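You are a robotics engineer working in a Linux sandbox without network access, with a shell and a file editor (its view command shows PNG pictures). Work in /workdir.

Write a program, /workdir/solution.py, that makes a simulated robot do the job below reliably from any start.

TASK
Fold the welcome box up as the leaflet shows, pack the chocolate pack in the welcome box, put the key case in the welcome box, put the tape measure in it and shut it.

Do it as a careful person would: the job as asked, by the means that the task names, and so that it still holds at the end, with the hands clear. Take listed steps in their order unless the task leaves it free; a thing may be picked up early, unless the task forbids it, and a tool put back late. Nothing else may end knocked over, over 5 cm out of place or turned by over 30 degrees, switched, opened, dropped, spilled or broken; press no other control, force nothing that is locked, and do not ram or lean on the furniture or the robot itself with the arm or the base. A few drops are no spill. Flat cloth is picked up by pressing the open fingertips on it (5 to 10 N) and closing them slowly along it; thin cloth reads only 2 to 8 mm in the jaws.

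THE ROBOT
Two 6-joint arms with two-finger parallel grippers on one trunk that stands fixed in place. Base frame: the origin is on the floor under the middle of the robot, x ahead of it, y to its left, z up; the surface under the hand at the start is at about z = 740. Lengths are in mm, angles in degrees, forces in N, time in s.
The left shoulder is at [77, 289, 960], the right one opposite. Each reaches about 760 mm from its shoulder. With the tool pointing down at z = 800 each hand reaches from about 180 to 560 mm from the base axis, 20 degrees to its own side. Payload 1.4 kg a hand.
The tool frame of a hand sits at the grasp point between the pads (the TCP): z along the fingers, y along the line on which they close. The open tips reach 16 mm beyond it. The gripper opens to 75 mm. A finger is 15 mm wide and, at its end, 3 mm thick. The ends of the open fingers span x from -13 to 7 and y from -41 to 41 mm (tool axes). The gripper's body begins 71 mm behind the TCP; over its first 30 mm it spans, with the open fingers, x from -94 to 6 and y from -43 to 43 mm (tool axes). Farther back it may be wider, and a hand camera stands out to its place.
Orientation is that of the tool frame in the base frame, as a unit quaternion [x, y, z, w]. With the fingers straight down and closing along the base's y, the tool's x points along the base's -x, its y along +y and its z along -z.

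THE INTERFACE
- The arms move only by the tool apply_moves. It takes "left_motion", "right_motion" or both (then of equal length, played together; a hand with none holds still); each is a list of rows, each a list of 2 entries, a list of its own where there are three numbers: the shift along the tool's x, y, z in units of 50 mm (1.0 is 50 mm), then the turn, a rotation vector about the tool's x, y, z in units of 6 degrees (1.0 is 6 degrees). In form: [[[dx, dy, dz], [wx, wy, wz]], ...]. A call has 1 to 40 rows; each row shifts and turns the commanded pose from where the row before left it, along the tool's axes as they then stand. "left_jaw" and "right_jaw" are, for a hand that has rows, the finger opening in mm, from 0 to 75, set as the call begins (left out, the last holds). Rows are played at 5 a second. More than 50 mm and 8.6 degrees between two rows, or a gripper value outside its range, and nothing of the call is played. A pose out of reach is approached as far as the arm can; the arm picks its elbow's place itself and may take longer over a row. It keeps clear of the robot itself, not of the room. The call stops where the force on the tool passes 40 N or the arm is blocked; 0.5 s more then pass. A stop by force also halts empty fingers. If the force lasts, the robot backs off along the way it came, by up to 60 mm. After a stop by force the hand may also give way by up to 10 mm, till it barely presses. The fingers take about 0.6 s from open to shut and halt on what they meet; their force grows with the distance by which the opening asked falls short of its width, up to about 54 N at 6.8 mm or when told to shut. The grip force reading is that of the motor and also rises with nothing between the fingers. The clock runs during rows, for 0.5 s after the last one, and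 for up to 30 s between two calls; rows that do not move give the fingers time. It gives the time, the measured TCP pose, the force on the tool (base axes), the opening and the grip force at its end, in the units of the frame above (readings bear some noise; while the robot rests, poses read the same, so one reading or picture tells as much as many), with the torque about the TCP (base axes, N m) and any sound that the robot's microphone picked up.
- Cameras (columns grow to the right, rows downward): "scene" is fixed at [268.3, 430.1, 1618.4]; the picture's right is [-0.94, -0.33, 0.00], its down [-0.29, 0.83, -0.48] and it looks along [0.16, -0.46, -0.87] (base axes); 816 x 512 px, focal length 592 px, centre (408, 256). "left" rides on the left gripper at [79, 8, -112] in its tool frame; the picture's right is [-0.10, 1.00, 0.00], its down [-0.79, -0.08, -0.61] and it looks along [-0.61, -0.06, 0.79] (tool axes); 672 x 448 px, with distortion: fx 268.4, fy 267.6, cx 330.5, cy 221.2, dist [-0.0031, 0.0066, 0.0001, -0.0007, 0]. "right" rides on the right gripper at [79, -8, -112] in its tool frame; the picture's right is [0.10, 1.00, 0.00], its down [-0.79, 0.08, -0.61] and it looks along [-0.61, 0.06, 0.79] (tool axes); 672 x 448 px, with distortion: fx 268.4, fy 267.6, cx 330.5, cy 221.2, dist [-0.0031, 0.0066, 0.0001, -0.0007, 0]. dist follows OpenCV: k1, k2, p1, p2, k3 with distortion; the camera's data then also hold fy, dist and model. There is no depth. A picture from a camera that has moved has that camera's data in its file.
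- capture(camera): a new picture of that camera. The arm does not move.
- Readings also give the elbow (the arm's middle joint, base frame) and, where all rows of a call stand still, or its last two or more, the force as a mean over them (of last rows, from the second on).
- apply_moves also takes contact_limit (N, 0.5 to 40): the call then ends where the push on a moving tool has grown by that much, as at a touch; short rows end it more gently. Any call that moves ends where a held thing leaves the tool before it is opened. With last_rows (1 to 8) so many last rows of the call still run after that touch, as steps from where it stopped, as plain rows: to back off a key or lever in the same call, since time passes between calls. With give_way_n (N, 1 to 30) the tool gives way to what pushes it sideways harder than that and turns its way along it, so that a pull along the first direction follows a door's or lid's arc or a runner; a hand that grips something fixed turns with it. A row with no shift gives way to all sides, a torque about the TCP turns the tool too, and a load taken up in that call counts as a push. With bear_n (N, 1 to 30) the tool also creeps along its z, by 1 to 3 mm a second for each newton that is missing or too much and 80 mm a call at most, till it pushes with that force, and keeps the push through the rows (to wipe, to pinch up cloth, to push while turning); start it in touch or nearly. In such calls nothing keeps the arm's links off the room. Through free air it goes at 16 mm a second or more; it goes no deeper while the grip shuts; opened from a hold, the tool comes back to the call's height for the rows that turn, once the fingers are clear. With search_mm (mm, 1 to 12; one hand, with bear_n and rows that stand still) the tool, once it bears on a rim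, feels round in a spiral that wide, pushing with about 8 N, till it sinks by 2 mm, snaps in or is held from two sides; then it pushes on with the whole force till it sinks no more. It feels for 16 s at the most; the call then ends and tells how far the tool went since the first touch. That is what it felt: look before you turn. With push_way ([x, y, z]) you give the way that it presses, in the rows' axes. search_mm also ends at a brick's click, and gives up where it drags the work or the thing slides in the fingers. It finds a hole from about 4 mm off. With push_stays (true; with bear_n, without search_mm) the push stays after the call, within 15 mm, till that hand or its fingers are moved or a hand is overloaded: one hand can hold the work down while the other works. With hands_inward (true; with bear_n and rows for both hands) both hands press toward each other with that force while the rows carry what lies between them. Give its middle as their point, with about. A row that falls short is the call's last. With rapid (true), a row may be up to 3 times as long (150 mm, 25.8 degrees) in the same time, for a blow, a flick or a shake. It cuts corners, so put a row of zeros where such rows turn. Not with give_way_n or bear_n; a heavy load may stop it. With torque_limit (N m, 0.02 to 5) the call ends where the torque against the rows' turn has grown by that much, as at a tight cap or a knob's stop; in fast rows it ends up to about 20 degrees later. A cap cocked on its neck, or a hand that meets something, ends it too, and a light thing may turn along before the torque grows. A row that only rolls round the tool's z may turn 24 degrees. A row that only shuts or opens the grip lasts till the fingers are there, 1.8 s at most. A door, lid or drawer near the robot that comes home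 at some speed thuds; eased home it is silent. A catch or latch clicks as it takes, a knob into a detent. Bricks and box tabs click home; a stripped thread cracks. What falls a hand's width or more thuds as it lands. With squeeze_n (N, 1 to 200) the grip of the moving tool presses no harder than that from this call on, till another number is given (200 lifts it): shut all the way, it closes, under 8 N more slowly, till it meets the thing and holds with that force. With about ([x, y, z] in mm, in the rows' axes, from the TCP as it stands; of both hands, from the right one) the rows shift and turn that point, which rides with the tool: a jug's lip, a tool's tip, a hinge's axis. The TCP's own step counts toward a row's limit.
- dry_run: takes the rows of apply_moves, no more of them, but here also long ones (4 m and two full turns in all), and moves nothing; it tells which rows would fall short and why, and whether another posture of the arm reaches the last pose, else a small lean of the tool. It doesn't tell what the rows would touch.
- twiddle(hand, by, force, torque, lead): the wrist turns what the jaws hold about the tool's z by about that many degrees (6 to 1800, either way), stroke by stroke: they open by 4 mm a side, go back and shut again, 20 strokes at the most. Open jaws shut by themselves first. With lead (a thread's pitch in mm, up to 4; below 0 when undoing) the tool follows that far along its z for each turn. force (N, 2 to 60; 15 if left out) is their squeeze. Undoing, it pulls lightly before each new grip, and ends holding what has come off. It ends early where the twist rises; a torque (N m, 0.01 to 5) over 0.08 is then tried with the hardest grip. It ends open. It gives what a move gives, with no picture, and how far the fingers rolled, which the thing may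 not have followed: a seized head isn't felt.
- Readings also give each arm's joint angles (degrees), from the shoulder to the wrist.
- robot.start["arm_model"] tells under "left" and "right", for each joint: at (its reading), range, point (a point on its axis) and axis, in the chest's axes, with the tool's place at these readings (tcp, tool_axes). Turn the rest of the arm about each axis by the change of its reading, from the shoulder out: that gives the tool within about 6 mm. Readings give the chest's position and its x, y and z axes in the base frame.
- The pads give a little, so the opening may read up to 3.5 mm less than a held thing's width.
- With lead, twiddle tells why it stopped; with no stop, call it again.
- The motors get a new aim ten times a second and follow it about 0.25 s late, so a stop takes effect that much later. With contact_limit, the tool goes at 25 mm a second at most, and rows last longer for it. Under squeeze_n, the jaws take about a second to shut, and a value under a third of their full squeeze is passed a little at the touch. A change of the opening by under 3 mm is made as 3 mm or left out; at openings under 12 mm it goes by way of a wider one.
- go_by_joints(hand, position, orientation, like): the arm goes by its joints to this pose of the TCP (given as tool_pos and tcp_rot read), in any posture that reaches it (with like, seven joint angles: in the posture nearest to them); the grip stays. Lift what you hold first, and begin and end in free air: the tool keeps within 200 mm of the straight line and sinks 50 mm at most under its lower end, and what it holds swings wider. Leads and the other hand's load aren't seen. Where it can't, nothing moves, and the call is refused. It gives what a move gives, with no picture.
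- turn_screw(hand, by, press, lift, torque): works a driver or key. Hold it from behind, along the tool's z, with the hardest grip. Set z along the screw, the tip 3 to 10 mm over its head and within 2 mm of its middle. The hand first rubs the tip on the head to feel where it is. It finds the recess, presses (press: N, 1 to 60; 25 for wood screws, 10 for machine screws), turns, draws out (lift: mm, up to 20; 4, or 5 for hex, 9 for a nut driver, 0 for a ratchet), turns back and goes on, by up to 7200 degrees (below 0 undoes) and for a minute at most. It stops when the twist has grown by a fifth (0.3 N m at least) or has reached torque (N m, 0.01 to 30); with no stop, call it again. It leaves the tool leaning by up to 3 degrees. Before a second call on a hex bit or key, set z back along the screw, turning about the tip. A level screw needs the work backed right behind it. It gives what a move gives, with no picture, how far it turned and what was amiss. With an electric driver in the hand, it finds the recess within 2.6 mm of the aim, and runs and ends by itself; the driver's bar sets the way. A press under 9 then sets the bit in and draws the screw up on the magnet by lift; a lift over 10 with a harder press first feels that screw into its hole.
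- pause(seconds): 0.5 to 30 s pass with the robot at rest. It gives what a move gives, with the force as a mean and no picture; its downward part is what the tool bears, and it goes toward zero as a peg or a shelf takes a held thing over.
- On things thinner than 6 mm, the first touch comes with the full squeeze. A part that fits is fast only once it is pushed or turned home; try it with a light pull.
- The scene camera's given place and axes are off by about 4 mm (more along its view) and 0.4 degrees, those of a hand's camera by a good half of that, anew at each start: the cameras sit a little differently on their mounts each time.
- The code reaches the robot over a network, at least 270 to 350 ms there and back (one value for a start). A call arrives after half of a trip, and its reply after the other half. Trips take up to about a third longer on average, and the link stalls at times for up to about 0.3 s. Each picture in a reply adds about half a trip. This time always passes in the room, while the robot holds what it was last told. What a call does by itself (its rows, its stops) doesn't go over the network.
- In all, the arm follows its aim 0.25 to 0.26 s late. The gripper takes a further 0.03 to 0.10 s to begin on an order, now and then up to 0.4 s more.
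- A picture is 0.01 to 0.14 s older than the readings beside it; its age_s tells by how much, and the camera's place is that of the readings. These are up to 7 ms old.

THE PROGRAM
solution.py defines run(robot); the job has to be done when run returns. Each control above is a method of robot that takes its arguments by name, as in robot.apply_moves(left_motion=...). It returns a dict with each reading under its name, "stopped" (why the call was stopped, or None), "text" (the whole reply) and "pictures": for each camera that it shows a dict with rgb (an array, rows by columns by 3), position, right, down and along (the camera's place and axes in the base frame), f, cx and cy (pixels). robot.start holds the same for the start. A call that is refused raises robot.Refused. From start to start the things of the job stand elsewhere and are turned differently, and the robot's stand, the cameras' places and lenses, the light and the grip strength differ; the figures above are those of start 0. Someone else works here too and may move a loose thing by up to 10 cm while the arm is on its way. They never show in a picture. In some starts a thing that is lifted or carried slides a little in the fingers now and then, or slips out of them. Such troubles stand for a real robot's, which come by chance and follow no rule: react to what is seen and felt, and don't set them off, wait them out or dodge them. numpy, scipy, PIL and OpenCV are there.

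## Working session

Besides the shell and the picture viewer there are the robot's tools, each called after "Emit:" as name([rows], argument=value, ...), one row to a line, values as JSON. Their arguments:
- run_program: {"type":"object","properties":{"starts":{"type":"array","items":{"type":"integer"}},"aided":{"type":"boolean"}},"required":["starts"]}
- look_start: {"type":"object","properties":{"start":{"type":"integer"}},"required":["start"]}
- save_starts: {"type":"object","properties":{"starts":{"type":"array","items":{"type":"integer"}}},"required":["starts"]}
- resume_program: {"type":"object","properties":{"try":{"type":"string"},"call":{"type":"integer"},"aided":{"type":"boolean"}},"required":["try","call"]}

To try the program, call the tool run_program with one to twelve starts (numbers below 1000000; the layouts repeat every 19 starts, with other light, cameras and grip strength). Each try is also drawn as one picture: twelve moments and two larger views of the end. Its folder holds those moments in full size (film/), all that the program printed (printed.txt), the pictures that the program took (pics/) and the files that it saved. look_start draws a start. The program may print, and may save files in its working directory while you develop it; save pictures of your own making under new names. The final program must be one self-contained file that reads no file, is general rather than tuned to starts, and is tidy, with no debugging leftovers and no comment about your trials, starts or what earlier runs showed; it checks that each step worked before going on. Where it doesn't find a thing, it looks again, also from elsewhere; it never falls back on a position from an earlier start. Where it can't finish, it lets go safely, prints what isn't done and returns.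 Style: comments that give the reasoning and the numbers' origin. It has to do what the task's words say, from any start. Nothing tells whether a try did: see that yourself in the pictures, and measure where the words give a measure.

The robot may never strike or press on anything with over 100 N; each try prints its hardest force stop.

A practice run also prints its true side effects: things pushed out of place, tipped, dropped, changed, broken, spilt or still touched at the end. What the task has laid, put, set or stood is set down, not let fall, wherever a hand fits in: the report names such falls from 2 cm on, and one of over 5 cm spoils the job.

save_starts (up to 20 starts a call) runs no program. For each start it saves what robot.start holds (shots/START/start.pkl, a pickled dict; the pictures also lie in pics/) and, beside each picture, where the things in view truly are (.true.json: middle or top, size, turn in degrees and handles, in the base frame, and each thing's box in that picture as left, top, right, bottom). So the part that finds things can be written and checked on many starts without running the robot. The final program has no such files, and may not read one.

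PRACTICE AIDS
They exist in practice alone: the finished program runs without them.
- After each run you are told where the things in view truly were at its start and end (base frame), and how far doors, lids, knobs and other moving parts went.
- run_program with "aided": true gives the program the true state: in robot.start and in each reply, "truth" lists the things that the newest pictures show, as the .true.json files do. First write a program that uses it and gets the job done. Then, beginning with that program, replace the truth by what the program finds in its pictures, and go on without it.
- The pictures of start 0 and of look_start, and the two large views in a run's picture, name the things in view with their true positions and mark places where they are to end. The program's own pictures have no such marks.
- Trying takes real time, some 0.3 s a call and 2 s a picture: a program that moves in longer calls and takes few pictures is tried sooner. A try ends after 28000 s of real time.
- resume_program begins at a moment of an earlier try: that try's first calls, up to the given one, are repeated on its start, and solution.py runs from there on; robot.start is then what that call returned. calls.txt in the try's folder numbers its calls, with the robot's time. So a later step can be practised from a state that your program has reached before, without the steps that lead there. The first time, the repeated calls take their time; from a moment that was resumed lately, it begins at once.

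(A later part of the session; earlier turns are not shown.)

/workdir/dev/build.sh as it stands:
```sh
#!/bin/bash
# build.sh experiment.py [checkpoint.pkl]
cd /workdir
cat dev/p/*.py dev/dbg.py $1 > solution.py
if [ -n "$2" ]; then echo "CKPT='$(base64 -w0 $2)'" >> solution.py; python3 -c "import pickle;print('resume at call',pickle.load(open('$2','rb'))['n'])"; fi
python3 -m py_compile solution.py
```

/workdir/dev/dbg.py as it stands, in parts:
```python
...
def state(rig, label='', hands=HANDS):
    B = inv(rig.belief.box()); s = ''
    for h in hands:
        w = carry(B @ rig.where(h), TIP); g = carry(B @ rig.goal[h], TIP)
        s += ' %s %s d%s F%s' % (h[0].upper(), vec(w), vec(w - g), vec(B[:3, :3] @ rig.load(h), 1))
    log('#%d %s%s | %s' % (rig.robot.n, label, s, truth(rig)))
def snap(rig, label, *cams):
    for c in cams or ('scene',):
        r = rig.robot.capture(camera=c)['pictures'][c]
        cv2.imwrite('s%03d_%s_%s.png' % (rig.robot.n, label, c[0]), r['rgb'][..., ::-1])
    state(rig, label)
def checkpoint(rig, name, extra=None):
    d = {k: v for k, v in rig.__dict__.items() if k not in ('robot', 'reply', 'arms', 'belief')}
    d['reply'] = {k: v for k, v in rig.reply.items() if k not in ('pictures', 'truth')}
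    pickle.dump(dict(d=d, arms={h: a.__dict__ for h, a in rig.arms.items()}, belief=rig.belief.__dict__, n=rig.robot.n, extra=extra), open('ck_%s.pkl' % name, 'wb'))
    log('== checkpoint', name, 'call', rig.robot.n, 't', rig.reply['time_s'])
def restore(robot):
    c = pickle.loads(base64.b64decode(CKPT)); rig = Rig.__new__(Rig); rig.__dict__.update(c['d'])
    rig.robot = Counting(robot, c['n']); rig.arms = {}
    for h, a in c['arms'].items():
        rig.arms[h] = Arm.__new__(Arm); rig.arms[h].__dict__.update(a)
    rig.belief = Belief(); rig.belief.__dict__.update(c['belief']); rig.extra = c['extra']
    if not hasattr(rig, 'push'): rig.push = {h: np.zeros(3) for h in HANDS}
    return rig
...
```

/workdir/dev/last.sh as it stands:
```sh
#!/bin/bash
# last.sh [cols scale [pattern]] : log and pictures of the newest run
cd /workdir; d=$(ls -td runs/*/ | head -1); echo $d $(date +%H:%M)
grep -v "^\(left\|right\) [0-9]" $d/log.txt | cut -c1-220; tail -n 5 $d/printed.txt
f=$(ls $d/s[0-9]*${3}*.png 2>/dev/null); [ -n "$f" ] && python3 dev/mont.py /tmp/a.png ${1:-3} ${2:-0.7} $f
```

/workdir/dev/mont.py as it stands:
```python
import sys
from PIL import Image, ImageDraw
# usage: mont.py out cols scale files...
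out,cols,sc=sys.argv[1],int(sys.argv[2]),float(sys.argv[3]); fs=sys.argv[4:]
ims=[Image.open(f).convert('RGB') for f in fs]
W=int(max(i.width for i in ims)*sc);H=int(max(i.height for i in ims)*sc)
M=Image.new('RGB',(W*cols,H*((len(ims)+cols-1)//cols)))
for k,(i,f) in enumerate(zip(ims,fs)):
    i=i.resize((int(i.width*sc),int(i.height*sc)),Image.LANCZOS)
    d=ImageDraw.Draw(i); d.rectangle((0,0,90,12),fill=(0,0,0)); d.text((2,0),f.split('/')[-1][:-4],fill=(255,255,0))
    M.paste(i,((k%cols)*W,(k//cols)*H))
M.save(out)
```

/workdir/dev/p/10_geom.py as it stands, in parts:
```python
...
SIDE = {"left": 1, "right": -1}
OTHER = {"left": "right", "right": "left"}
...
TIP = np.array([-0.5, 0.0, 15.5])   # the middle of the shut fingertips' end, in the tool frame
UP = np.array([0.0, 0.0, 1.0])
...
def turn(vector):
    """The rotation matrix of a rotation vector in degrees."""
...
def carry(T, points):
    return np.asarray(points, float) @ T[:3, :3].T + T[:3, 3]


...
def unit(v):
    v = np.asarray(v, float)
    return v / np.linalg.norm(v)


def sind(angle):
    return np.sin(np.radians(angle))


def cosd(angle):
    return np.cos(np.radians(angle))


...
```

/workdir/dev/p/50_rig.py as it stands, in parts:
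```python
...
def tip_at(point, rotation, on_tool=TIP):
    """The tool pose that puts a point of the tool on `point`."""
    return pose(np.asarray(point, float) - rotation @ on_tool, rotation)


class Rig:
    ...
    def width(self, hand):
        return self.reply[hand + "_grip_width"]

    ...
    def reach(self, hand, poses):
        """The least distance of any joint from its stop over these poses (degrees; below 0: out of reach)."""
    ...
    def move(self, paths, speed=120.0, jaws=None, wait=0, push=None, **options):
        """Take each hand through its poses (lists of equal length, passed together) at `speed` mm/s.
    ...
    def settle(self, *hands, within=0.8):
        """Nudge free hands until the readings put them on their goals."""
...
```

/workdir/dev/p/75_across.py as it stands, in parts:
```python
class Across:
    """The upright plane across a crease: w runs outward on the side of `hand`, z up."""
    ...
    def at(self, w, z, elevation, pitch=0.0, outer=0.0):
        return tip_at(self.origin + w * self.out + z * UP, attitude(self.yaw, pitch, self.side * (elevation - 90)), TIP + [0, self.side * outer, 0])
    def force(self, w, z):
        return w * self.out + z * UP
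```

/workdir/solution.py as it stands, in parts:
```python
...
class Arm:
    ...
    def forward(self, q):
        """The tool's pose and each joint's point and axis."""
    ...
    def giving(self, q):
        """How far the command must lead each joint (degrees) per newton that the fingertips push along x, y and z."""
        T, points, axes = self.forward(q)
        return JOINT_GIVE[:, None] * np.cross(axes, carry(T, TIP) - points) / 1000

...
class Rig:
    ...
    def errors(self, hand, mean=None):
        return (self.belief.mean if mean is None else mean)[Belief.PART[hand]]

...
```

Emit:
resume_program(try="022_start2", call=59, aided=true)

```text
start 2: the program ran to its end; ended at 131 s after 14 calls; force stops 0; side effects: welcome box is still touched; welcome box lid is still touched; picture: runs/025_start2/film.png
truly, at the start (base frame, mm): welcome box middle [370.0, 42.0, 741.0], turned -98.0 degrees; chocolate pack middle [313.0, -299.0, 748.0], turned 97.0 degrees; welcome box inside top [373.0, 42.0, 743.0], turned -98.0 degrees; key case middle [379.0, 376.0, 748.0], turned -167.0 degrees; tape measure middle [575.0, 325.0, 748.0], turned -155.0 degrees; welcome box left wall top middle [394.0, 216.0, 741.0], turned to 0.0 degrees (shut 90.0, open 0.0); welcome box left inner wall middle [399.0, 253.0, 741.0], turned to 0.0 degrees (shut 90.0, open 0.0); welcome box left outer wall middle [389.0, 179.0, 741.0], turned to -0.0 degrees (shut 90.0, open 0.0); welcome box left front ear middle [296.0, 180.0, 741.0], turned to -0.0 degrees (shut 90.0, open 0.0); welcome box left back ear middle [478.0, 155.0, 741.0], turned to 0.0 degrees (shut 90.0, open 0.0); welcome box right front ear middle [261.0, -70.0, 741.0], turned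 to -0.0 degrees (shut 90.0, open 0.0); welcome box right outer wall middle [350.0, -95.0, 741.0], turned to -0.0 degrees (shut 90.0, open 0.0); welcome box right wall top middle [345.0, -132.0, 741.0], turned to 0.0 degrees (shut 90.0, open 0.0); welcome box right inner wall middle [340.0, -169.0, 741.0], turned to 0.0 degrees (shut 90.0, open 0.0); welcome box front wall middle [277.0, 55.0, 741.0], turned to 0.0 degrees (shut 90.0, open 0.0); welcome box left lid wing middle [570.0, 133.0, 741.0], turned to 0.0 degrees (shut 90.0, open 0.0)
truly, at the end (base frame, mm): welcome box middle [407.0, 92.0, 741.0], turned -175.0 degrees; chocolate pack middle [313.0, -299.0, 748.0], turned 97.0 degrees; welcome box inside top [407.0, 88.0, 743.0], turned -175.0 degrees; key case middle [379.0, 376.0, 748.0], turned -167.0 degrees; welcome box lid middle [413.0, 22.0, 787.0], turned to 137.9 degrees (shut 90.0, open 0.0); welcome box front wall middle [398.0, 184.0, 742.0], turned to 0.3 degrees (shut 90.0, open 0.0); welcome box back wall middle [415.0, 1.0, 754.0], turned to 20.8 degrees (shut 90.0, open 0.0); welcome box tuck flap middle [407.0, 90.0, 835.0], turned to -38.6 degrees (shut 90.0, open 0.0); welcome box right lid wing middle [296.0, 10.0, 790.0], turned to -6.3 degrees (shut 90.0, open 0.0); welcome box right back ear middle [289.0, -10.0, 753.0], turned to 0.3 degrees (shut 90.0, open 0.0); welcome box left lid wing middle [530.0, 32.0, 790.0], turned to -6.3 degrees (shut 90.0, open 0.0); welcome box left outer wall middle [544.0, 105.0, 742.0], turned to 0.1 degrees (shut 90.0, open 0.0); welcome box right front ear middle [272.0, 171.0, 742.0], turned to 0.0 degrees (shut 90.0, open 0.0); welcome box right outer wall middle [269.0, 78.0, 742.0], turned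 to 0.0 degrees (shut 90.0, open 0.0); welcome box left back ear middle [541.0, 14.0, 753.0], turned to 0.4 degrees (shut 90.0, open 0.0); welcome box left wall top middle [582.0, 108.0, 742.0], turned to 0.1 degrees (shut 90.0, open 0.0)
truly, parts that move: welcome box left wall top turns from 90 (shut) to 0 (open) degrees: 0 at the start, 0 to 0.1 on the way, 0.1 at the end; welcome box left inner wall turns from 90 (shut) to 0 (open) degrees: 0 at the start, 0 to 0 on the way, 0 at the end; welcome box left outer wall turns from 90 (shut) to 0 (open) degrees: -0 at the start, -0 to 0.1 on the way, 0.1 at the end; welcome box left front ear turns from 90 (shut) to 0 (open) degrees: -0 at the start, -0 to 0.1 on the way, 0.1 at the end; welcome box left back ear turns from 90 (shut) to 0 (open) degrees: 0 at the start, 0 to 0.4 on the way, 0.4 at the end; welcome box right front ear turns from 90 (shut) to 0 (open) degrees: -0 at the start, -0 to -0 on the way, 0 at the end; welcome box right outer wall turns from 90 (shut) to 0 (open) degrees: -0 at the start, -0 to 0.1 on the way, 0 at the end; welcome box right wall top turns from 90 (shut) to 0 (open) degrees: 0 at the start, 0 to 0 on the way, 0 at the end
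```

```bash
cd /workdir; dev/last.sh 2 0.6
```

```text
runs/025_start2/ 21:09
#61 w280 R (281,-2,5) d(1,-2,0) F(-0.5,1.0,-0.4) | lid=9 box 400,63,741 y-86 t0
#62 w240 R (242,-1,6) d(2,-1,-1) F(-1.1,0.3,-0.2) | B=2 lid=17 tuck=1 box 400,63,741 y-86 t0
#63 w200 R (220,10,19) d(20,10,9) F(-12.8,1.7,-6.2) | lid=24 tuck=4 box 402,70,741 y-85 t0
#64 w160 R (188,21,44) d(28,21,31) F(-20.8,4.1,-10.4) | lid=32 tuck=4 box 406,84,741 y-84 t0
#65 w130 R (162,26,60) d(32,26,44) F(-24.7,4.1,-12.8) | lid=43 tuck=-9 box 407,94,741 y-83 t0
#66 w111 R (111,13,54) d(0,13,34) F(-3.2,-0.2,-5.9) | lid=83 tuck=-84 box 407,93,741 y-84 t0
#67 t45 L (-53,11,1) d(-20,11,-2) F(11.8,-0.4,-23.3) R (99,3,51) d(-2,3,14) F(-4.5,-0.7,1.4) | B=17 lid=66 tuck=-39 box 407,92,741 y-85 t0
#68 t75 L (-53,11,1) d(-20,11,-2) F(12.6,-0.5,-23.6) R (67,1,71) d(-10,1,18) F(-2.6,-1.0,-1.5) | B=13 lid=106 tuck=-39 box 407,92,741 y-85 t0
#69 t100 L (-53,11,1) d(-20,11,-2) F(12.6,-0.5,-23.5) R (45,0,63) d(-9,0,6) F(-2.7,-0.6,-0.9) | B=13 lid=127 tuck=-39 box 407,92,741 y-85 t0
#70 t120 L (-53,11,1) d(-20,11,-2) F(12.0,-0.5,-23.1) R (31,-2,56) d(-5,-2,5) F(-4.8,0.5,-3.5) | B=15 lid=136 tuck=-39 Lw=-1 Rw=-1 box 407,92,741 y-85 t0
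#71 t130 L (-53,11,1) d(-20,11,-2) F(11.9,-0.5,-23.3) R (24,-2,53) d(-3,-2,7) F(-5.6,1.0,-6.0) | B=21 lid=138 tuck=-39 Lw=-5 Rw=-5 box 407,92,741 y-85 t0
#73 x L (-53,11,1) d(-20,11,-2) F(11.9,-0.5,-23.3) R (24,-2,53) d(-3,-2,7) F(-5.6,1.0,-6.0) | B=21 lid=138 tuck=-39 Lw=-6 Rw=-6 box 407,92,741 y-85 t0
== checkpoint b130 call 73 t 129.8
```

```bash
cd /workdir; cat > dev/e11.py <<'E'
def arc(pl, hinge, stations, moment, pitch=0, pull=0, d=4.0):
    """stations: (angle, radius, elevation)"""
    out=[];fs=[]
    for s0,s1 in zip(stations,stations[1:]):
        n=int(np.ceil(max(abs(s1[0]-s0[0])/8,abs(s1[1]-s0[1])/40)))
        for t,r,e in np.linspace(s0,s1,n+1)[1:]:
            out.append(pl.at(hinge+r*cosd(t)+d*sind(t),1.35+r*sind(t)-d*cosd(t),e,pitch))
            F=moment*min(1,t/18)/r
            fs.append(pl.force(-F*sind(t)+pull*cosd(t),F*cosd(t)+pull*sind(t)))
    return out,fs
def run(robot):
    rig=restore(robot)
    A='right' if rig.belief.mean[-1]<0 else 'left'; H=OTHER[A]
    a=Across(rig,A,(1,0)); h=Across(rig,H,(-1,0))
    rig.move({H:[h.at(22,80,45),h.at(22,12,38)],A:[a.at(320,80,84),a.at(316,10,84,outer=23)]},160,jaws={H:0,A:40})
    rig.settle(A,H)
    rig.move({H:h.at(22,1,38,outer=3),A:a.at(314,-1,84,outer=23)},40)
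    N=20
    rig.move({},push={H:h.force(0,-N)}); state(rig,'hold')
    P=8
    rig.move({A:a.at(302,-1,84,outer=20)},30)
    rig.move({A:a.at(304.5,0,84,outer=20)},push={A:a.force(-P,-0.5),H:h.force(-P/2,-N)}); state(rig,'pre')
    ts=(4,8,12,16,20,24,28)
    V=lambda t:min(1.4,t/18)
    rig.move({A:[a.at(59.3+(245-t/10)*cosd(t),245*sind(t),84-t/2,outer=20) for t in ts]},80,push={A:[a.force(-P*cosd(t)-V(t)*sind(t),-P*sind(t)+V(t)*cosd(t)) for t in ts]}); state(rig,'t%d'%ts[-1])
    rig.move({A:[a.at(330,115,60,outer=20),a.at(335,30,45,outer=23),a.at(322,2,42,outer=23)]},120,push={A:[np.zeros(3)]*3,H:[h.force(0,-N)]*3}); state(rig,'rel')
    rig.move({A:[a.at(288,2,42,outer=23),a.at(281,25,35,outer=20)]},80); state(rig,'under')
    R=226
    rig.move({A:a.at(59.3+R*cosd(14),R*sind(14),30)},40,jaws={A:0},wait=3); state(rig,'pinch w=%.1f'%rig.width(A))
    S=[(14,R,30),(30,R,32),(60,R,58),(100,R,95)]
    for i in range(len(S)-1):
        p,f=arc(a,59.3,S[i:i+2],340,0,3,0)
        rig.move({A:p},120,push={A:f,H:h.force(0,-N)}); state(rig,'t%d'%S[i+1][0])
    p,f=arc(a,59.3,[(100,R,95),(62,R,62)],0,0,0,0)
    rig.move({A:p},160,push={A:f,H:h.force(0,-N)}); state(rig,'back')
    rig.move({A:a.at(59.3+275*cosd(60),275*sind(60),60)},120,jaws={A:40}); snap(rig,'rel','scene')
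    checkpoint(rig,'b50')
    rig.move({A:[a.at(280,200,45),a.at(240,70,28),a.at(125,35,26)]},160,jaws={A:0}); state(rig,'behind')
    S=[(35,55,26),(60,55,26),(80,55,32),(100,55,42),(120,55,50),(135,55,55),(150,53,60),(160,52,62)]
    for i in range(len(S)-1):
        p,f=arc(a,59.3,S[i:i+2],340*(i>0),0)
        rig.move({A:p},100,push={A:f,H:h.force(0,-N)+0.5*f[-1]*[-1,-1,0]}); state(rig,'t%d'%S[i+1][0])
    snap(rig,'x','scene',H)
    p,f=arc(a,59.3,[(160,52,62),(120,55,50),(70,55,30)],0,0)
    rig.move({A:p},120,push={A:f,H:h.force(0,-N)}); snap(rig,'done','scene')
    checkpoint(rig,'b')
E
dev/build.sh dev/e11.py runs/019_start2/ck_drag.pkl
```

```text
resume at call 45
```

Emit:
resume_program(try="019_start2", call=45, aided=true)

```text
start 2: the program crashed; ended at 118 s after 14 calls; force stops 0; side effects: welcome box is still touched; welcome box flap is still touched; picture: runs/026_start2/film.png
truly, at the start (base frame, mm): welcome box middle [370.0, 42.0, 741.0], turned -98.0 degrees; chocolate pack middle [313.0, -299.0, 748.0], turned 97.0 degrees; welcome box inside top [373.0, 42.0, 743.0], turned -98.0 degrees; key case middle [379.0, 376.0, 748.0], turned -167.0 degrees; tape measure middle [575.0, 325.0, 748.0], turned -155.0 degrees; welcome box left wall top middle [394.0, 216.0, 741.0], turned to 0.0 degrees (shut 90.0, open 0.0); welcome box left inner wall middle [399.0, 253.0, 741.0], turned to 0.0 degrees (shut 90.0, open 0.0); welcome box left outer wall middle [389.0, 179.0, 741.0], turned to -0.0 degrees (shut 90.0, open 0.0); welcome box left front ear middle [296.0, 180.0, 741.0], turned to -0.0 degrees (shut 90.0, open 0.0); welcome box left back ear middle [478.0, 155.0, 741.0], turned to 0.0 degrees (shut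 90.0, open 0.0); welcome box right front ear middle [261.0, -70.0, 741.0], turned to -0.0 degrees (shut 90.0, open 0.0); welcome box right outer wall middle [350.0, -95.0, 741.0], turned to -0.0 degrees (shut 90.0, open 0.0); welcome box right wall top middle [345.0, -132.0, 741.0], turned to 0.0 degrees (shut 90.0, open 0.0); welcome box right inner wall middle [340.0, -169.0, 741.0], turned to 0.0 degrees (shut 90.0, open 0.0); welcome box front wall middle [277.0, 55.0, 741.0], turned to 0.0 degrees (shut 90.0, open 0.0); welcome box left lid wing middle [570.0, 133.0, 741.0], turned to 0.0 degrees (shut 90.0, open 0.0)
truly, at the end (base frame, mm): welcome box middle [400.0, 62.0, 743.0], turned -175.0 degrees; chocolate pack middle [313.0, -299.0, 748.0], turned 97.0 degrees; welcome box inside top [401.0, 58.0, 745.0], turned -175.0 degrees; key case middle [379.0, 376.0, 748.0], turned -167.0 degrees; tape measure middle [575.0, 325.0, 748.0], turned -155.0 degrees; welcome box tuck flap middle [415.0, -111.0, 925.0], turned to -2.2 degrees (shut 90.0, open 0.0); welcome box front wall middle [393.0, 155.0, 741.0], turned to 1.6 degrees (shut 90.0, open 0.0); welcome box lid middle [411.0, -68.0, 848.0], turned to 11.9 degrees (shut 90.0, open 0.0); welcome box back wall middle [407.0, -19.0, 771.0], turned to 48.3 degrees (shut 90.0, open 0.0); welcome box left front ear middle [519.0, 164.0, 742.0], turned to 0.1 degrees (shut 90.0, open 0.0); welcome box right front ear middle [267.0, 143.0, 742.0], turned to 0.0 degrees (shut 90.0, open 0.0); welcome box left outer wall middle [538.0, 73.0, 743.0], turned to 0.2 degrees (shut 90.0, open 0.0); welcome box right outer wall middle [263.0, 50.0, 743.0], turned to 0.3 degrees (shut 90.0, open 0.0); welcome box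 right lid wing middle [294.0, -78.0, 848.0], turned to -0.0 degrees (shut 90.0, open 0.0); welcome box left lid wing middle [529.0, -59.0, 848.0], turned to -0.0 degrees (shut 90.0, open 0.0); welcome box left back ear middle [533.0, -8.0, 770.0], turned to 0.0 degrees (shut 90.0, open 0.0)
truly, parts that move: welcome box left wall top turns from 90 (shut) to 0 (open) degrees: 0 at the start, 0 to 0 on the way, 0 at the end; welcome box left inner wall turns from 90 (shut) to 0 (open) degrees: 0 at the start, 0 to 0 on the way, 0 at the end; welcome box left outer wall turns from 90 (shut) to 0 (open) degrees: -0 at the start, -0 to 0.2 on the way, 0.2 at the end; welcome box left front ear turns from 90 (shut) to 0 (open) degrees: -0 at the start, -0 to 0.1 on the way, 0.1 at the end; welcome box left back ear turns from 90 (shut) to 0 (open) degrees: 0 at the start, 0 to 0 on the way, 0 at the end; welcome box right front ear turns from 90 (shut) to 0 (open) degrees: -0 at the start, -0 to -0 on the way, 0 at the end; welcome box right outer wall turns from 90 (shut) to 0 (open) degrees: -0 at the start, -0 to 0.3 on the way, 0.3 at the end; welcome box right wall top turns from 90 (shut) to 0 (open) degrees: 0 at the start, 0 to 0 on the way, 0 at the end
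Traceback (most recent call last):
  File "solution.py", line 822, in run
    rig.move({A:p},120,push={A:f,H:h.force(0,-N)}); state(rig,'t%d'%S[i+1][0])
    ~~~~~~~~^^^^^^^^^^^^^^^^^^^^^^^^^^^^^^^^^^^^^^
  File "solution.py", line 563, in move
    raise GiveUp(f"the {hand} hand cannot reach {np.round(T[:3, 3])} (joints {np.round(q)})")
<run_path>.GiveUp: the right hand cannot reach [405. -28. 981.] (joints [33. 47. 37. 89. 79. 28.])
```

```bash
cd /workdir; dev/last.sh 2 0.6
```

```text
runs/026_start2/ 21:12
#51 hold L (-23,0,-0) d(-2,0,-3) F(0.4,0.2,-19.1) R (291,-1,1) d(0,-1,0) F(0.0,-0.2,0.4) |  box 400,63,741 y-86 t0
#53 pre L (-21,0,0) d(-1,0,-3) F(4.1,0.3,-19.3) R (280,0,2) d(-5,0,-0) F(-7.0,0.1,0.0) |  box 400,63,741 y-86 t0
#54 t28 L (-22,0,0) d(-1,0,-3) F(4.2,0.2,-19.4) R (248,-2,123) d(-7,-2,1) F(-5.6,0.5,0.1) | B=12 lid=21 tuck=7 box 400,63,741 y-86 t0
#55 rel L (-22,0,-0) d(-2,0,-4) F(0.6,0.0,-19.7) R (306,-1,17) d(-1,-1,-2) F(0.3,-0.3,0.3) | lid=4 box 400,63,741 y-86 t0
#56 under L (-22,0,-0) d(-2,0,-4) F(0.5,0.0,-19.6) R (272,1,39) d(2,1,-2) F(-0.2,0.0,0.7) | B=2 lid=8 box 400,63,741 y-86 t0
#57 pinch w=2.0 L (-22,0,-0) d(-2,0,-4) F(0.5,0.0,-19.6) R (269,1,57) d(-10,1,3) F(3.9,-1.6,0.5) | B=6 lid=11 tuck=11 box 400,63,741 y-86 t0
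#58 t30 L (-22,0,0) d(-2,0,-3) F(0.3,-0.3,-19.9) R (249,2,111) d(-6,2,-3) F(4.2,-1.4,2.9) | F=1 B=21 lid=12 tuck=-3 box 400,63,742 y-85 t1
#59 t60 L (-21,0,1) d(-1,0,-2) F(0.3,-0.2,-20.0) R (175,2,190) d(2,2,-7) F(0.3,-0.3,5.2) | F=2 B=48 lid=12 tuck=-2 box 400,62,743 y-85 t2
    rig.move({A:p},120,push={A:f,H:h.force(0,-N)}); state(rig,'t%d'%S[i+1][0])
    ~~~~~~~~^^^^^^^^^^^^^^^^^^^^^^^^^^^^^^^^^^^^^^
  File "solution.py", line 563, in move
    raise GiveUp(f"the {hand} hand cannot reach {np.round(T[:3, 3])} (joints {np.round(q)})")
<run_path>.GiveUp: the right hand cannot reach [405. -28. 981.] (joints [33. 47. 37. 89. 79. 28.])
```

```bash
cd /workdir; python3 - <<'E'
s=open('dev/e11.py').read()
s=s.replace("a.at(330,115,60,outer=20),a.at(335,30,45,outer=23),a.at(322,2,42,outer=23)","a.at(330,115,60,outer=20),a.at(335,30,45,12,outer=23),a.at(322,3,42,12,outer=23)")
s=s.replace("a.at(288,2,42,outer=23),a.at(281,25,35,outer=20)","a.at(288,3,42,12,outer=23),a.at(281,25,35,12,outer=20)").replace("R*sind(14),30)","R*sind(14),30,12)").replace("R=226","R=224")
s=s.replace("340,0,3,0)","340,12,3,0)").replace("(100,R,95)","(100,R,90)").replace("],0,0,0,0)","],0,12,0,0)").replace("275*sind(60),60)","275*sind(60),60,12)")
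open('dev/e11.py','w').write(s)
E
dev/build.sh dev/e11.py runs/019_start2/ck_drag.pkl
```

```text
resume at call 45
```

Emit:
resume_program(try="019_start2", call=45, aided=true)

```text
start 2: the program crashed; ended at 118 s after 14 calls; force stops 0; side effects: welcome box is still touched; welcome box flap is still touched; picture: runs/027_start2/film.png
truly, at the start (base frame, mm): welcome box middle [370.0, 42.0, 741.0], turned -98.0 degrees; chocolate pack middle [313.0, -299.0, 748.0], turned 97.0 degrees; welcome box inside top [373.0, 42.0, 743.0], turned -98.0 degrees; key case middle [379.0, 376.0, 748.0], turned -167.0 degrees; tape measure middle [575.0, 325.0, 748.0], turned -155.0 degrees; welcome box left wall top middle [394.0, 216.0, 741.0], turned to 0.0 degrees (shut 90.0, open 0.0); welcome box left inner wall middle [399.0, 253.0, 741.0], turned to 0.0 degrees (shut 90.0, open 0.0); welcome box left outer wall middle [389.0, 179.0, 741.0], turned to -0.0 degrees (shut 90.0, open 0.0); welcome box left front ear middle [296.0, 180.0, 741.0], turned to -0.0 degrees (shut 90.0, open 0.0); welcome box left back ear middle [478.0, 155.0, 741.0], turned to 0.0 degrees (shut 90.0, open 0.0); welcome box right front ear middle [261.0, -70.0, 741.0], turned to -0.0 degrees (shut 90.0, open 0.0); welcome box right outer wall middle [350.0, -95.0, 741.0], turned to -0.0 degrees (shut 90.0, open 0.0); welcome box right wall top middle [345.0, -132.0, 741.0], turned to 0.0 degrees (shut 90.0, open 0.0); welcome box right inner wall middle [340.0, -169.0, 741.0], turned to 0.0 degrees (shut 90.0, open 0.0); welcome box front wall middle [277.0, 55.0, 741.0], turned to 0.0 degrees (shut 90.0, open 0.0); welcome box left lid wing middle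 [570.0, 133.0, 741.0], turned to 0.0 degrees (shut 90.0, open 0.0)
truly, at the end (base frame, mm): welcome box middle [400.0, 60.0, 743.0], turned -176.0 degrees; chocolate pack middle [313.0, -299.0, 748.0], turned 97.0 degrees; welcome box inside top [400.0, 56.0, 744.0], turned -176.0 degrees; key case middle [379.0, 376.0, 748.0], turned -167.0 degrees; tape measure middle [575.0, 325.0, 748.0], turned -155.0 degrees; welcome box tuck flap middle [413.0, -111.0, 926.0], turned to -2.4 degrees (shut 90.0, open 0.0); welcome box front wall middle [393.0, 153.0, 741.0], turned to 1.2 degrees (shut 90.0, open 0.0); welcome box lid middle [410.0, -69.0, 848.0], turned to 11.9 degrees (shut 90.0, open 0.0); welcome box back wall middle [406.0, -20.0, 771.0], turned to 49.3 degrees (shut 90.0, open 0.0); welcome box left front ear middle [519.0, 162.0, 742.0], turned to 0.1 degrees (shut 90.0, open 0.0); welcome box right front ear middle [267.0, 143.0, 742.0], turned to 0.0 degrees (shut 90.0, open 0.0); welcome box left outer wall middle [538.0, 71.0, 743.0], turned to 0.2 degrees (shut 90.0, open 0.0); welcome box right outer wall middle [262.0, 50.0, 743.0], turned to 0.2 degrees (shut 90.0, open 0.0); welcome box right lid wing middle [292.0, -78.0, 848.0], turned to -0.0 degrees (shut 90.0, open 0.0); welcome box left lid wing middle [527.0, -60.0, 848.0], turned to -0.0 degrees (shut 90.0, open 0.0); welcome box left back ear middle [532.0, -10.0, 770.0], turned to 0.0 degrees (shut 90.0, open 0.0)
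truly, parts that move: welcome box left wall top turns from 90 (shut) to 0 (open) degrees: 0 at the start, 0 to 0 on the way, 0 at the end; welcome box left inner wall turns from 90 (shut) to 0 (open) degrees: 0 at the start, 0 to 0 on the way, 0 at the end; welcome box left outer wall turns from 90 (shut) to 0 (open) degrees: -0 at the start, -0 to 0.2 on the way, 0.2 at the end; welcome box left front ear turns from 90 (shut) to 0 (open) degrees: -0 at the start, -0 to 0.1 on the way, 0.1 at the end; welcome box left back ear turns from 90 (shut) to 0 (open) degrees: 0 at the start, 0 to 0 on the way, 0 at the end; welcome box right front ear turns from 90 (shut) to 0 (open) degrees: -0 at the start, -0 to -0 on the way, 0 at the end; welcome box right outer wall turns from 90 (shut) to 0 (open) degrees: -0 at the start, -0 to 0.2 on the way, 0.2 at the end; welcome box right wall top turns from 90 (shut) to 0 (open) degrees: 0 at the start, 0 to 0 on the way, 0 at the end
Traceback (most recent call last):
  File "solution.py", line 822, in run
    rig.move({A:p},120,push={A:f,H:h.force(0,-N)}); state(rig,'t%d'%S[i+1][0])
    ~~~~~~~~^^^^^^^^^^^^^^^^^^^^^^^^^^^^^^^^^^^^^^
  File "solution.py", line 563, in move
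    raise GiveUp(f"the {hand} hand cannot reach {np.round(T[:3, 3])} (joints {np.round(q)})")
<run_path>.GiveUp: the right hand cannot reach [397.  37. 977.] (joints [ 45.  68.  -4. 104.  96.  39.])
```

```bash
cd /workdir; dev/last.sh 2 0.6
```

```text
runs/027_start2/ 21:14
#51 hold L (-23,0,-0) d(-2,0,-3) F(0.4,0.2,-19.1) R (291,-1,1) d(0,-1,0) F(0.0,-0.2,0.4) |  box 400,63,741 y-86 t0
#53 pre L (-21,0,0) d(-1,0,-3) F(4.1,0.3,-19.3) R (280,0,2) d(-5,0,-0) F(-7.0,0.1,0.0) |  box 400,63,741 y-86 t0
#54 t28 L (-22,0,0) d(-1,0,-3) F(4.2,0.2,-19.4) R (248,-2,123) d(-7,-2,1) F(-5.6,0.5,0.1) | B=12 lid=21 tuck=7 box 400,63,741 y-86 t0
#55 rel L (-22,0,-0) d(-2,0,-4) F(0.5,0.0,-19.6) R (306,-1,18) d(-1,-1,-2) F(0.8,-0.5,1.0) | lid=4 box 400,63,741 y-86 t0
#56 under L (-22,0,-0) d(-2,0,-4) F(0.5,0.0,-19.6) R (272,1,38) d(2,1,-3) F(-0.4,0.3,0.5) | B=2 lid=8 box 400,63,741 y-86 t0
#57 pinch w=2.0 L (-22,0,-0) d(-2,0,-4) F(0.3,-0.1,-19.6) R (270,2,57) d(-7,2,3) F(3.0,-1.7,-0.2) | B=5 lid=11 tuck=11 box 400,62,741 y-86 t0
#58 t30 L (-21,0,0) d(-1,0,-3) F(0.2,-0.2,-19.8) R (251,2,108) d(-2,2,-5) F(4.1,-1.1,4.6) | B=20 lid=12 box 400,62,742 y-86 t0
#59 t60 L (-21,1,1) d(-1,1,-3) F(-0.0,-0.2,-19.8) R (174,0,190) d(3,0,-6) F(0.7,-0.5,6.2) | F=1 B=49 lid=12 tuck=-2 box 400,60,743 y-86 t1
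    rig.move({A:p},120,push={A:f,H:h.force(0,-N)}); state(rig,'t%d'%S[i+1][0])
    ~~~~~~~~^^^^^^^^^^^^^^^^^^^^^^^^^^^^^^^^^^^^^^
  File "solution.py", line 563, in move
    raise GiveUp(f"the {hand} hand cannot reach {np.round(T[:3, 3])} (joints {np.round(q)})")
<run_path>.GiveUp: the right hand cannot reach [397.  37. 977.] (joints [ 45.  68.  -4. 104.  96.  39.])
```

```bash
cd /workdir; cat > dev/dry.py <<'E'
"""Run solution.py against a perfect fake robot: only checks reach and code errors."""
import sys, os, runpy, numpy as np
os.chdir('/tmp'); g=runpy.run_path('/workdir/solution.py'); G=g['run'].__globals__
Rig=G['Rig']
class R:
    class Refused(Exception): pass
    start={'truth':[]}
low=[]
def send(self,rows,jaws,options):
    self.robot.n+=1
    for h in rows:
        T=self.arms[h].forward(self.wanted[h])[0]
        self.reply=dict(self.reply); self.reply[h+'_tool_pos']=T[:3,3]; self.reply[h+'_tcp_rot']=G['Rotation'].from_matrix(T[:3,:3]).as_quat()
        q=np.zeros(7); q[G['JOINTS']]=self.wanted[h]; self.reply[h+'_joint angles']=q
        if h in jaws: self.reply[h+'_grip_width']=max(2.0,jaws[h])
    return True
Rig._send=send
row=Rig._row
def _row(self,hand,q):
    a=self.arms[hand]; c=q+self.lead[hand]+a.giving(q)@self.push[hand]; m=np.minimum(c-a.limits[:,0],a.limits[:,1]-c)
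    if m.min()<5: low.append((self.robot.n+1,hand,int(m.argmin()),round(float(m.min()),1)))
    return row(self,hand,q)
Rig._row=_row
G['snap']=lambda rig,l,*c:None; G['state']=lambda *a,**k:None; G['checkpoint']=lambda *a,**k:None
try: G['run'](R())
except G['GiveUp'] as e:
    import traceback; print('GIVEUP',e, [(f.lineno,f.line[:90]) for f in traceback.extract_tb(e.__traceback__) if f.name!='move'][1:])
d={}
for n,h,j,m in low: d[n,h,j]=min(m,d.get((n,h,j),9))
print('dry ok; tight joints:',d)
E
sed -i 's/(60,R,58),(100,R,90)\]/(60,R,55),(85,R,72)]/; s/(100,R,90),(62,R,62)/(85,R,72),(48,R,48)/; s/275\*cosd(60),275\*sind(60),60/275*cosd(46),275*sind(46),46/; s/a.at(280,200,45),a.at(240,70,28),a.at(125,35,26)/a.at(290,160,40,10),a.at(260,60,26,10),a.at(125,30,26,10)/; s/(35,55,26),(60,55,26)/(27,55,26),(55,55,26)/;s/340\*(i>0),0)/340*(i>0),10)/; s/(70,55,30)\],0,0)/(70,55,30)],0,10)/' dev/e11.py; dev/build.sh dev/e11.py runs/019_start2/ck_drag.pkl; python3 dev/dry.py
```

```text
resume at call 45
dry ok; tight joints: {}
```

Emit:
resume_program(try="019_start2", call=45, aided=true)

```text
start 2: the program ran to its end; ended at 142 s after 30 calls; force stops 0; side effects: welcome box is still touched; picture: runs/028_start2/film.png
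truly, at the start (base frame, mm): welcome box middle [370.0, 42.0, 741.0], turned -98.0 degrees; chocolate pack middle [313.0, -299.0, 748.0], turned 97.0 degrees; welcome box inside top [373.0, 42.0, 743.0], turned -98.0 degrees; key case middle [379.0, 376.0, 748.0], turned -167.0 degrees; tape measure middle [575.0, 325.0, 748.0], turned -155.0 degrees; welcome box left wall top middle [394.0, 216.0, 741.0], turned to 0.0 degrees (shut 90.0, open 0.0); welcome box left inner wall middle [399.0, 253.0, 741.0], turned to 0.0 degrees (shut 90.0, open 0.0); welcome box left outer wall middle [389.0, 179.0, 741.0], turned to -0.0 degrees (shut 90.0, open 0.0); welcome box left front ear middle [296.0, 180.0, 741.0], turned to -0.0 degrees (shut 90.0, open 0.0); welcome box left back ear middle [478.0, 155.0, 741.0], turned to 0.0 degrees (shut 90.0, open 0.0); welcome box right front ear middle [261.0, -70.0, 741.0], turned to -0.0 degrees (shut 90.0, open 0.0); welcome box right outer wall middle [350.0, -95.0, 741.0], turned to -0.0 degrees (shut 90.0, open 0.0); welcome box right wall top middle [345.0, -132.0, 741.0], turned to 0.0 degrees (shut 90.0, open 0.0); welcome box right inner wall middle [340.0, -169.0, 741.0], turned to 0.0 degrees (shut 90.0, open 0.0); welcome box front wall middle [277.0, 55.0, 741.0], turned to 0.0 degrees (shut 90.0, open 0.0); welcome box left lid wing middle [570.0, 133.0, 741.0], turned to 0.0 degrees (shut 90.0, open 0.0)
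truly, at the end (base frame, mm): welcome box middle [400.0, 60.0, 741.0], turned -176.0 degrees; chocolate pack middle [313.0, -299.0, 748.0], turned 97.0 degrees; welcome box inside top [400.0, 56.0, 743.0], turned -176.0 degrees; tape measure middle [575.0, 325.0, 748.0], turned -155.0 degrees; welcome box back wall middle [405.0, -6.0, 775.0], turned to 77.1 degrees (shut 90.0, open 0.0); welcome box front wall middle [393.0, 153.0, 742.0], turned to 1.3 degrees (shut 90.0, open 0.0); welcome box lid middle [406.0, -27.0, 865.0], turned to -0.1 degrees (shut 90.0, open 0.0); welcome box right back ear middle [279.0, -18.0, 773.0], turned to -5.2 degrees (shut 90.0, open 0.0); welcome box right lid wing middle [289.0, -35.0, 865.0], turned to 0.5 degrees (shut 90.0, open 0.0); welcome box left back ear middle [531.0, 1.0, 773.0], turned to -5.2 degrees (shut 90.0, open 0.0); welcome box left front ear middle [519.0, 161.0, 742.0], turned to 0.1 degrees (shut 90.0, open 0.0); welcome box right front ear middle [267.0, 143.0, 742.0], turned to 0.0 degrees (shut 90.0, open 0.0); welcome box left lid wing middle [524.0, -18.0, 865.0], turned to 0.4 degrees (shut 90.0, open 0.0); welcome box right outer wall middle [262.0, 50.0, 742.0], turned to 0.0 degrees (shut 90.0, open 0.0); welcome box tuck flap middle [408.0, -47.0, 951.0], turned to -1.5 degrees (shut 90.0, open 0.0); welcome box right wall top middle [225.0, 47.0, 742.0], turned to 0.0 degrees (shut 90.0, open 0.0)
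truly, parts that move: welcome box left wall top turns from 90 (shut) to 0 (open) degrees: 0 at the start, 0 to 0.1 on the way, 0.1 at the end; welcome box left inner wall turns from 90 (shut) to 0 (open) degrees: 0 at the start, 0 to 0 on the way, 0 at the end; welcome box left outer wall turns from 90 (shut) to 0 (open) degrees: -0 at the start, -0 to 0.2 on the way, -0 at the end; welcome box left front ear turns from 90 (shut) to 0 (open) degrees: -0 at the start, -0 to 0.1 on the way, 0.1 at the end; welcome box left back ear turns from 90 (shut) to 0 (open) degrees: 0 at the start, -17.7 to 0 on the way, -5.2 at the end; welcome box right front ear turns from 90 (shut) to 0 (open) degrees: -0 at the start, -0 to -0 on the way, 0 at the end; welcome box right outer wall turns from 90 (shut) to 0 (open) degrees: -0 at the start, -0 to 0.3 on the way, 0 at the end; welcome box right wall top turns from 90 (shut) to 0 (open) degrees: 0 at the start, 0 to 0 on the way, 0 at the end
```

```bash
cd /workdir; dev/last.sh 2 0.6 | tail -n +8
```

```text
#58 t30 L (-22,1,0) d(-2,1,-3) F(0.4,-0.2,-19.7) R (251,1,108) d(-2,1,-6) F(3.9,-1.5,4.2) | B=20 lid=11 tuck=1 box 400,62,742 y-86 t1
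#59 t60 L (-22,1,1) d(-1,1,-3) F(0.2,-0.2,-19.7) R (175,0,189) d(4,0,-6) F(0.0,-0.3,5.0) | F=1 B=49 lid=12 tuck=-5 box 400,61,743 y-86 t1
#60 t85 L (-21,1,1) d(-1,1,-3) F(0.1,-0.5,-19.8) R (86,0,220) d(8,0,-5) F(-2.0,-0.2,5.9) | F=1 B=77 lid=10 tuck=-12 box 400,61,742 y-86 t1
#61 back L (-20,1,0) d(0,1,-3) F(-0.6,-0.4,-19.4) R (209,0,162) d(0,0,-5) F(1.2,-0.9,2.0) | F=1 B=43 lid=7 tuck=-1 box 400,60,741 y-86 t0
#63 rel L (-20,1,-0) d(0,1,-3) F(-0.7,-0.4,-19.4) R (251,-1,197) d(1,-1,-1) F(-0.3,0.1,-0.2) | F=1 B=30 lid=6 box 400,60,741 y-86 t0
== checkpoint b50 call 63 t 123.3
#64 behind L (-20,1,-0) d(0,1,-3) F(-0.5,-0.4,-19.4) R (124,-2,31) d(-1,-2,1) F(1.3,-0.7,0.3) | F=1 B=36 lid=6 box 400,60,741 y-86 t0
#65 t55 L (-20,1,-0) d(0,1,-3) F(-0.5,-0.4,-19.4) R (98,-2,39) d(4,-2,-5) F(-1.2,0.1,0.7) | F=1 B=47 lid=6 box 400,60,741 y-86 t0
#66 t80 L (-19,1,0) d(1,1,-3) F(1.9,-0.4,-19.1) R (64,-2,64) d(-9,-2,9) F(-2.8,-0.2,0.4) | F=1 B=87 lid=6 box 400,60,741 y-86 t0
#67 t100 L (-20,1,0) d(1,1,-3) F(2.0,-0.4,-19.2) R (44,-3,62) d(-10,-3,6) F(-2.9,0.2,-1.0) | F=1 B=106 lid=6 box 400,60,741 y-86 t0
#68 t120 L (-20,1,0) d(1,1,-3) F(1.6,-0.4,-19.2) R (26,-5,53) d(-9,-5,2) F(-2.1,0.2,-1.6) | F=1 B=124 lid=6 box 400,60,741 y-86 t0
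   #69 ['the left forearm leant on something, up to 9 N']
#69 t135 L (-20,1,0) d(0,1,-3) F(1.3,-0.3,-19.3) R (17,-5,45) d(-6,-5,2) F(-2.7,0.5,-3.7) | F=1 B=135 lid=4 Lbe=-1 Rbe=-1 box 400,60,741 y-86 t0
   #70 ['the left forearm leant on something, up to 10 N']
#70 t150 L (-20,1,0) d(0,1,-3) F(0.8,-0.6,-19.4) R (14,-5,41) d(-1,-5,10) F(-5.2,1.7,-8.7) | F=1 B=139 lid=-1 Lbe=-7 Rbe=-7 box 400,60,741 y-86 t0
   #71 ['the left forearm leant on something, up to 8 N']
#71 t160 L (-20,1,-0) d(0,1,-3) F(0.2,-0.5,-19.2) R (12,-6,37) d(0,-6,14) F(-5.7,2.1,-11.9) | F=1 B=143 lid=-6 Lbe=-17 Rbe=-17 box 400,60,741 y-86 t0
#73 x L (-20,1,-0) d(0,1,-3) F(0.2,-0.5,-19.2) R (12,-6,37) d(0,-6,14) F(-5.7,2.1,-11.9) | F=1 B=143 lid=-6 Lbe=-18 Rbe=-18 box 400,60,741 y-86 t0
   #74 ['the left forearm leant on something, up to 8 N']
#75 done L (-21,1,-0) d(-1,1,-4) F(-0.3,-0.5,-19.6) R (82,-2,51) d(0,-2,-0) F(0.6,-0.2,0.3) | F=1 B=77 Lbe=-5 Rbe=-5 box 400,60,741 y-86 t0
== checkpoint b call 75 t 141.8
```

```bash
cd /workdir; sed -n '1,/^def run/p' dev/e11.py | head -n -1 > dev/arc.py; cat dev/arc.py > dev/e12.py; cat >> dev/e12.py <<'E'
def run(robot):
    rig=restore(robot)
    A='right' if rig.belief.mean[-1]<0 else 'left'; H=OTHER[A]
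    rig.belief.mean[-2]-=2
    V0=-30*SIDE[A]
    a=Across(rig,A,(1,0),V0); h=Across(rig,H,(-1,0),V0)
    rig.move({H:[h.at(22,15,38),h.at(150,60,72)],A:[a.at(130,60,35,10),a.at(190,200,50,10)]},150,push={H:[np.zeros(3)]*2},jaws={H:22})
    rig.move({A:[a.at(170,280,65,10),a.at(40,280,70,10),a.at(22,120,82,5),a.at(22,12,82,5)],H:[h.at(150,60,72)]*3+[h.at(139,10,72,outer=14)]},160)
    rig.settle(A,H); state(rig,'above')
    rig.move({A:a.at(22,1,82,5),H:h.at(137,-1,72,outer=14)},40)
    N=22;P=11
    rig.move({},push={A:a.force(0,-N)}); state(rig,'hold')
    rig.move({H:h.at(125,0,72,outer=11)},30)
    rig.move({H:h.at(127.5,0,72,outer=11)},push={H:h.force(-P,-0.5),A:a.force(-P/2,-N)}); state(rig,'pre')
    V=lambda t:min(3.4,t/5)
    for ts in ((5,10,15),(20,25),(30,)):
        rig.move({H:[h.at(59.3+68*cosd(t),0.5+68*sind(t),72-t/2,outer=11) for t in ts]},40,push={H:[h.force(-P*cosd(t)-V(t)*sind(t),-P*sind(t)+V(t)*cosd(t)) for t in ts]}); state(rig,'t%d'%ts[-1])
    rig.move({H:[h.at(140,36,57,outer=11),h.at(145,20,40),h.at(140,4,30)]},100,push={H:[np.zeros(3)]*3,A:[a.force(0,-N)]*3},jaws={H:22}); snap(rig,'rel','scene')
    checkpoint(rig,'flift')
    rig.move({H:h.at(140,3,30)},jaws={H:0},wait=3)
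    rig.move({H:h.at(115,3,30)},60); state(rig,'under')
    S=[(5,56,30),(40,56,30),(75,55,32),(100,55,40),(125,55,45),(140,55,45),(150,55,48),(160,55,52)]
    for i in range(len(S)-1):
        p,f=arc(h,59.3,S[i:i+2],240,0)
        rig.move({H:p},100,push={H:f,A:a.force(0,-N)+0.5*f[-1]*[-1,-1,0]}); state(rig,'t%d'%S[i+1][0])
    snap(rig,'x','scene',H)
    p,f=arc(h,59.3,[(160,55,52),(120,55,45),(70,55,30)],0,0)
    rig.move({H:p},120,push={H:f,A:a.force(0,-N)}); snap(rig,'done','scene')
    checkpoint(rig,'f')
E
dev/build.sh dev/e12.py runs/028_start2/ck_b.pkl; python3 dev/dry.py
```

```text
resume at call 75
GIVEUP the right hand cannot reach [ 430.   12. 1034.] (joints [34. 54. 12. 92. 76. 32.]) [(807, 'rig.move({A:[a.at(170,280,65,10),a.at(40,280,70,10),a.at(22,120,82,5),a.at(22,12,82,5)],H:')]
dry ok; tight joints: {}
```

```bash
cd /workdir; python3 - <<'E'
s=open('dev/p/50_rig.py').read()
s=s.replace('''    def _row(self''','''    def eased(self, hand, T, room=6.0):
        """The pose with its tips swung away from the shoulder just far enough to keep every joint `room` from its stop."""
        tip = carry(T, TIP)
        axis = unit(np.cross(tip - self.arms[hand].points[0], UP))
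        for angle in range(0, 61, 4):
            swung = tip_at(tip, turn(angle * axis) @ T[:3, :3])
            if self.reach(hand, [swung]) > room:
                return swung
        return T

    def _row(self''')
open('dev/p/50_rig.py','w').write(s)
s=open('dev/e12.py').read()
s=s.replace("A:[a.at(170,280,65,10),a.at(40,280,70,10),a.at(22,120,82,5),","A:[rig.eased(A,a.at(170,275,65,10)),rig.eased(A,a.at(40,275,70,10)),rig.eased(A,a.at(22,120,82,5)),")
open('dev/e12.py','w').write(s)
E
dev/build.sh dev/e12.py runs/028_start2/ck_b.pkl; python3 dev/dry.py
```

```text
resume at call 75
dry ok; tight joints: {}
```

Emit:
resume_program(try="028_start2", call=75, aided=true)

```text
start 2: the program ran to its end; ended at 186 s after 27 calls; force stops 0; side effects: welcome box is still touched; picture: runs/029_start2/film.png
truly, at the start (base frame, mm): welcome box middle [370.0, 42.0, 741.0], turned -98.0 degrees; chocolate pack middle [313.0, -299.0, 748.0], turned 97.0 degrees; welcome box inside top [373.0, 42.0, 743.0], turned -98.0 degrees; key case middle [379.0, 376.0, 748.0], turned -167.0 degrees; tape measure middle [575.0, 325.0, 748.0], turned -155.0 degrees; welcome box left wall top middle [394.0, 216.0, 741.0], turned to 0.0 degrees (shut 90.0, open 0.0); welcome box left inner wall middle [399.0, 253.0, 741.0], turned to 0.0 degrees (shut 90.0, open 0.0); welcome box left outer wall middle [389.0, 179.0, 741.0], turned to -0.0 degrees (shut 90.0, open 0.0); welcome box left front ear middle [296.0, 180.0, 741.0], turned to -0.0 degrees (shut 90.0, open 0.0); welcome box left back ear middle [478.0, 155.0, 741.0], turned to 0.0 degrees (shut 90.0, open 0.0); welcome box right front ear middle [261.0, -70.0, 741.0], turned to -0.0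 degrees (shut 90.0, open 0.0); welcome box right outer wall middle [350.0, -95.0, 741.0], turned to -0.0 degrees (shut 90.0, open 0.0); welcome box right wall top middle [345.0, -132.0, 741.0], turned to 0.0 degrees (shut 90.0, open 0.0); welcome box right inner wall middle [340.0, -169.0, 741.0], turned to 0.0 degrees (shut 90.0, open 0.0); welcome box front wall middle [277.0, 55.0, 741.0], turned to 0.0 degrees (shut 90.0, open 0.0); welcome box left lid wing middle [570.0, 133.0, 741.0], turned to 0.0 degrees (shut 90.0, open 0.0)
truly, at the end (base frame, mm): welcome box middle [405.0, 65.0, 741.0], turned -176.0 degrees; chocolate pack middle [313.0, -299.0, 748.0], turned 97.0 degrees; welcome box inside top [405.0, 61.0, 743.0], turned -176.0 degrees; tape measure middle [575.0, 325.0, 748.0], turned -155.0 degrees; welcome box front wall middle [401.0, 129.0, 775.0], turned to 81.0 degrees (shut 90.0, open 0.0); welcome box back wall middle [410.0, -4.0, 775.0], turned to 72.3 degrees (shut 90.0, open 0.0); welcome box left front ear middle [527.0, 141.0, 774.0], turned to -6.6 degrees (shut 90.0, open 0.0); welcome box left back ear middle [536.0, 2.0, 772.0], turned to -5.2 degrees (shut 90.0, open 0.0); welcome box left outer wall middle [543.0, 74.0, 741.0], turned to -0.0 degrees (shut 90.0, open 0.0); welcome box lid middle [412.0, -32.0, 862.0], turned to -0.0 degrees (shut 90.0, open 0.0); welcome box right back ear middle [284.0, -15.0, 772.0], turned to -5.2 degrees (shut 90.0, open 0.0); welcome box right front ear middle [275.0, 124.0, 774.0], turned to -6.6 degrees (shut 90.0, open 0.0); welcome box left lid wing middle [529.0, -24.0, 862.0], turned to 0.4 degrees (shut 90.0, open 0.0); welcome box left wall top middle [581.0, 77.0, 742.0], turned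 to 0.1 degrees (shut 90.0, open 0.0); welcome box right outer wall middle [268.0, 56.0, 741.0], turned to -0.0 degrees (shut 90.0, open 0.0); welcome box right lid wing middle [294.0, -40.0, 862.0], turned to 0.5 degrees (shut 90.0, open 0.0)
truly, parts that move: welcome box left wall top turns from 90 (shut) to 0 (open) degrees: 0 at the start, 0 to 0.1 on the way, 0.1 at the end; welcome box left inner wall turns from 90 (shut) to 0 (open) degrees: 0 at the start, 0 to 0 on the way, 0 at the end; welcome box left outer wall turns from 90 (shut) to 0 (open) degrees: -0 at the start, -0 to 0.2 on the way, -0 at the end; welcome box left front ear turns from 90 (shut) to 0 (open) degrees: -0 at the start, -19.8 to 0.1 on the way, -6.6 at the end; welcome box left back ear turns from 90 (shut) to 0 (open) degrees: 0 at the start, -17.7 to 0 on the way, -5.2 at the end; welcome box right front ear turns from 90 (shut) to 0 (open) degrees: -0 at the start, -19.8 to -0 on the way, -6.6 at the end; welcome box right outer wall turns from 90 (shut) to 0 (open) degrees: -0 at the start, -0 to 0.3 on the way, -0 at the end; welcome box right wall top turns from 90 (shut) to 0 (open) degrees: 0 at the start, 0 to 0 on the way, 0 at the end
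```

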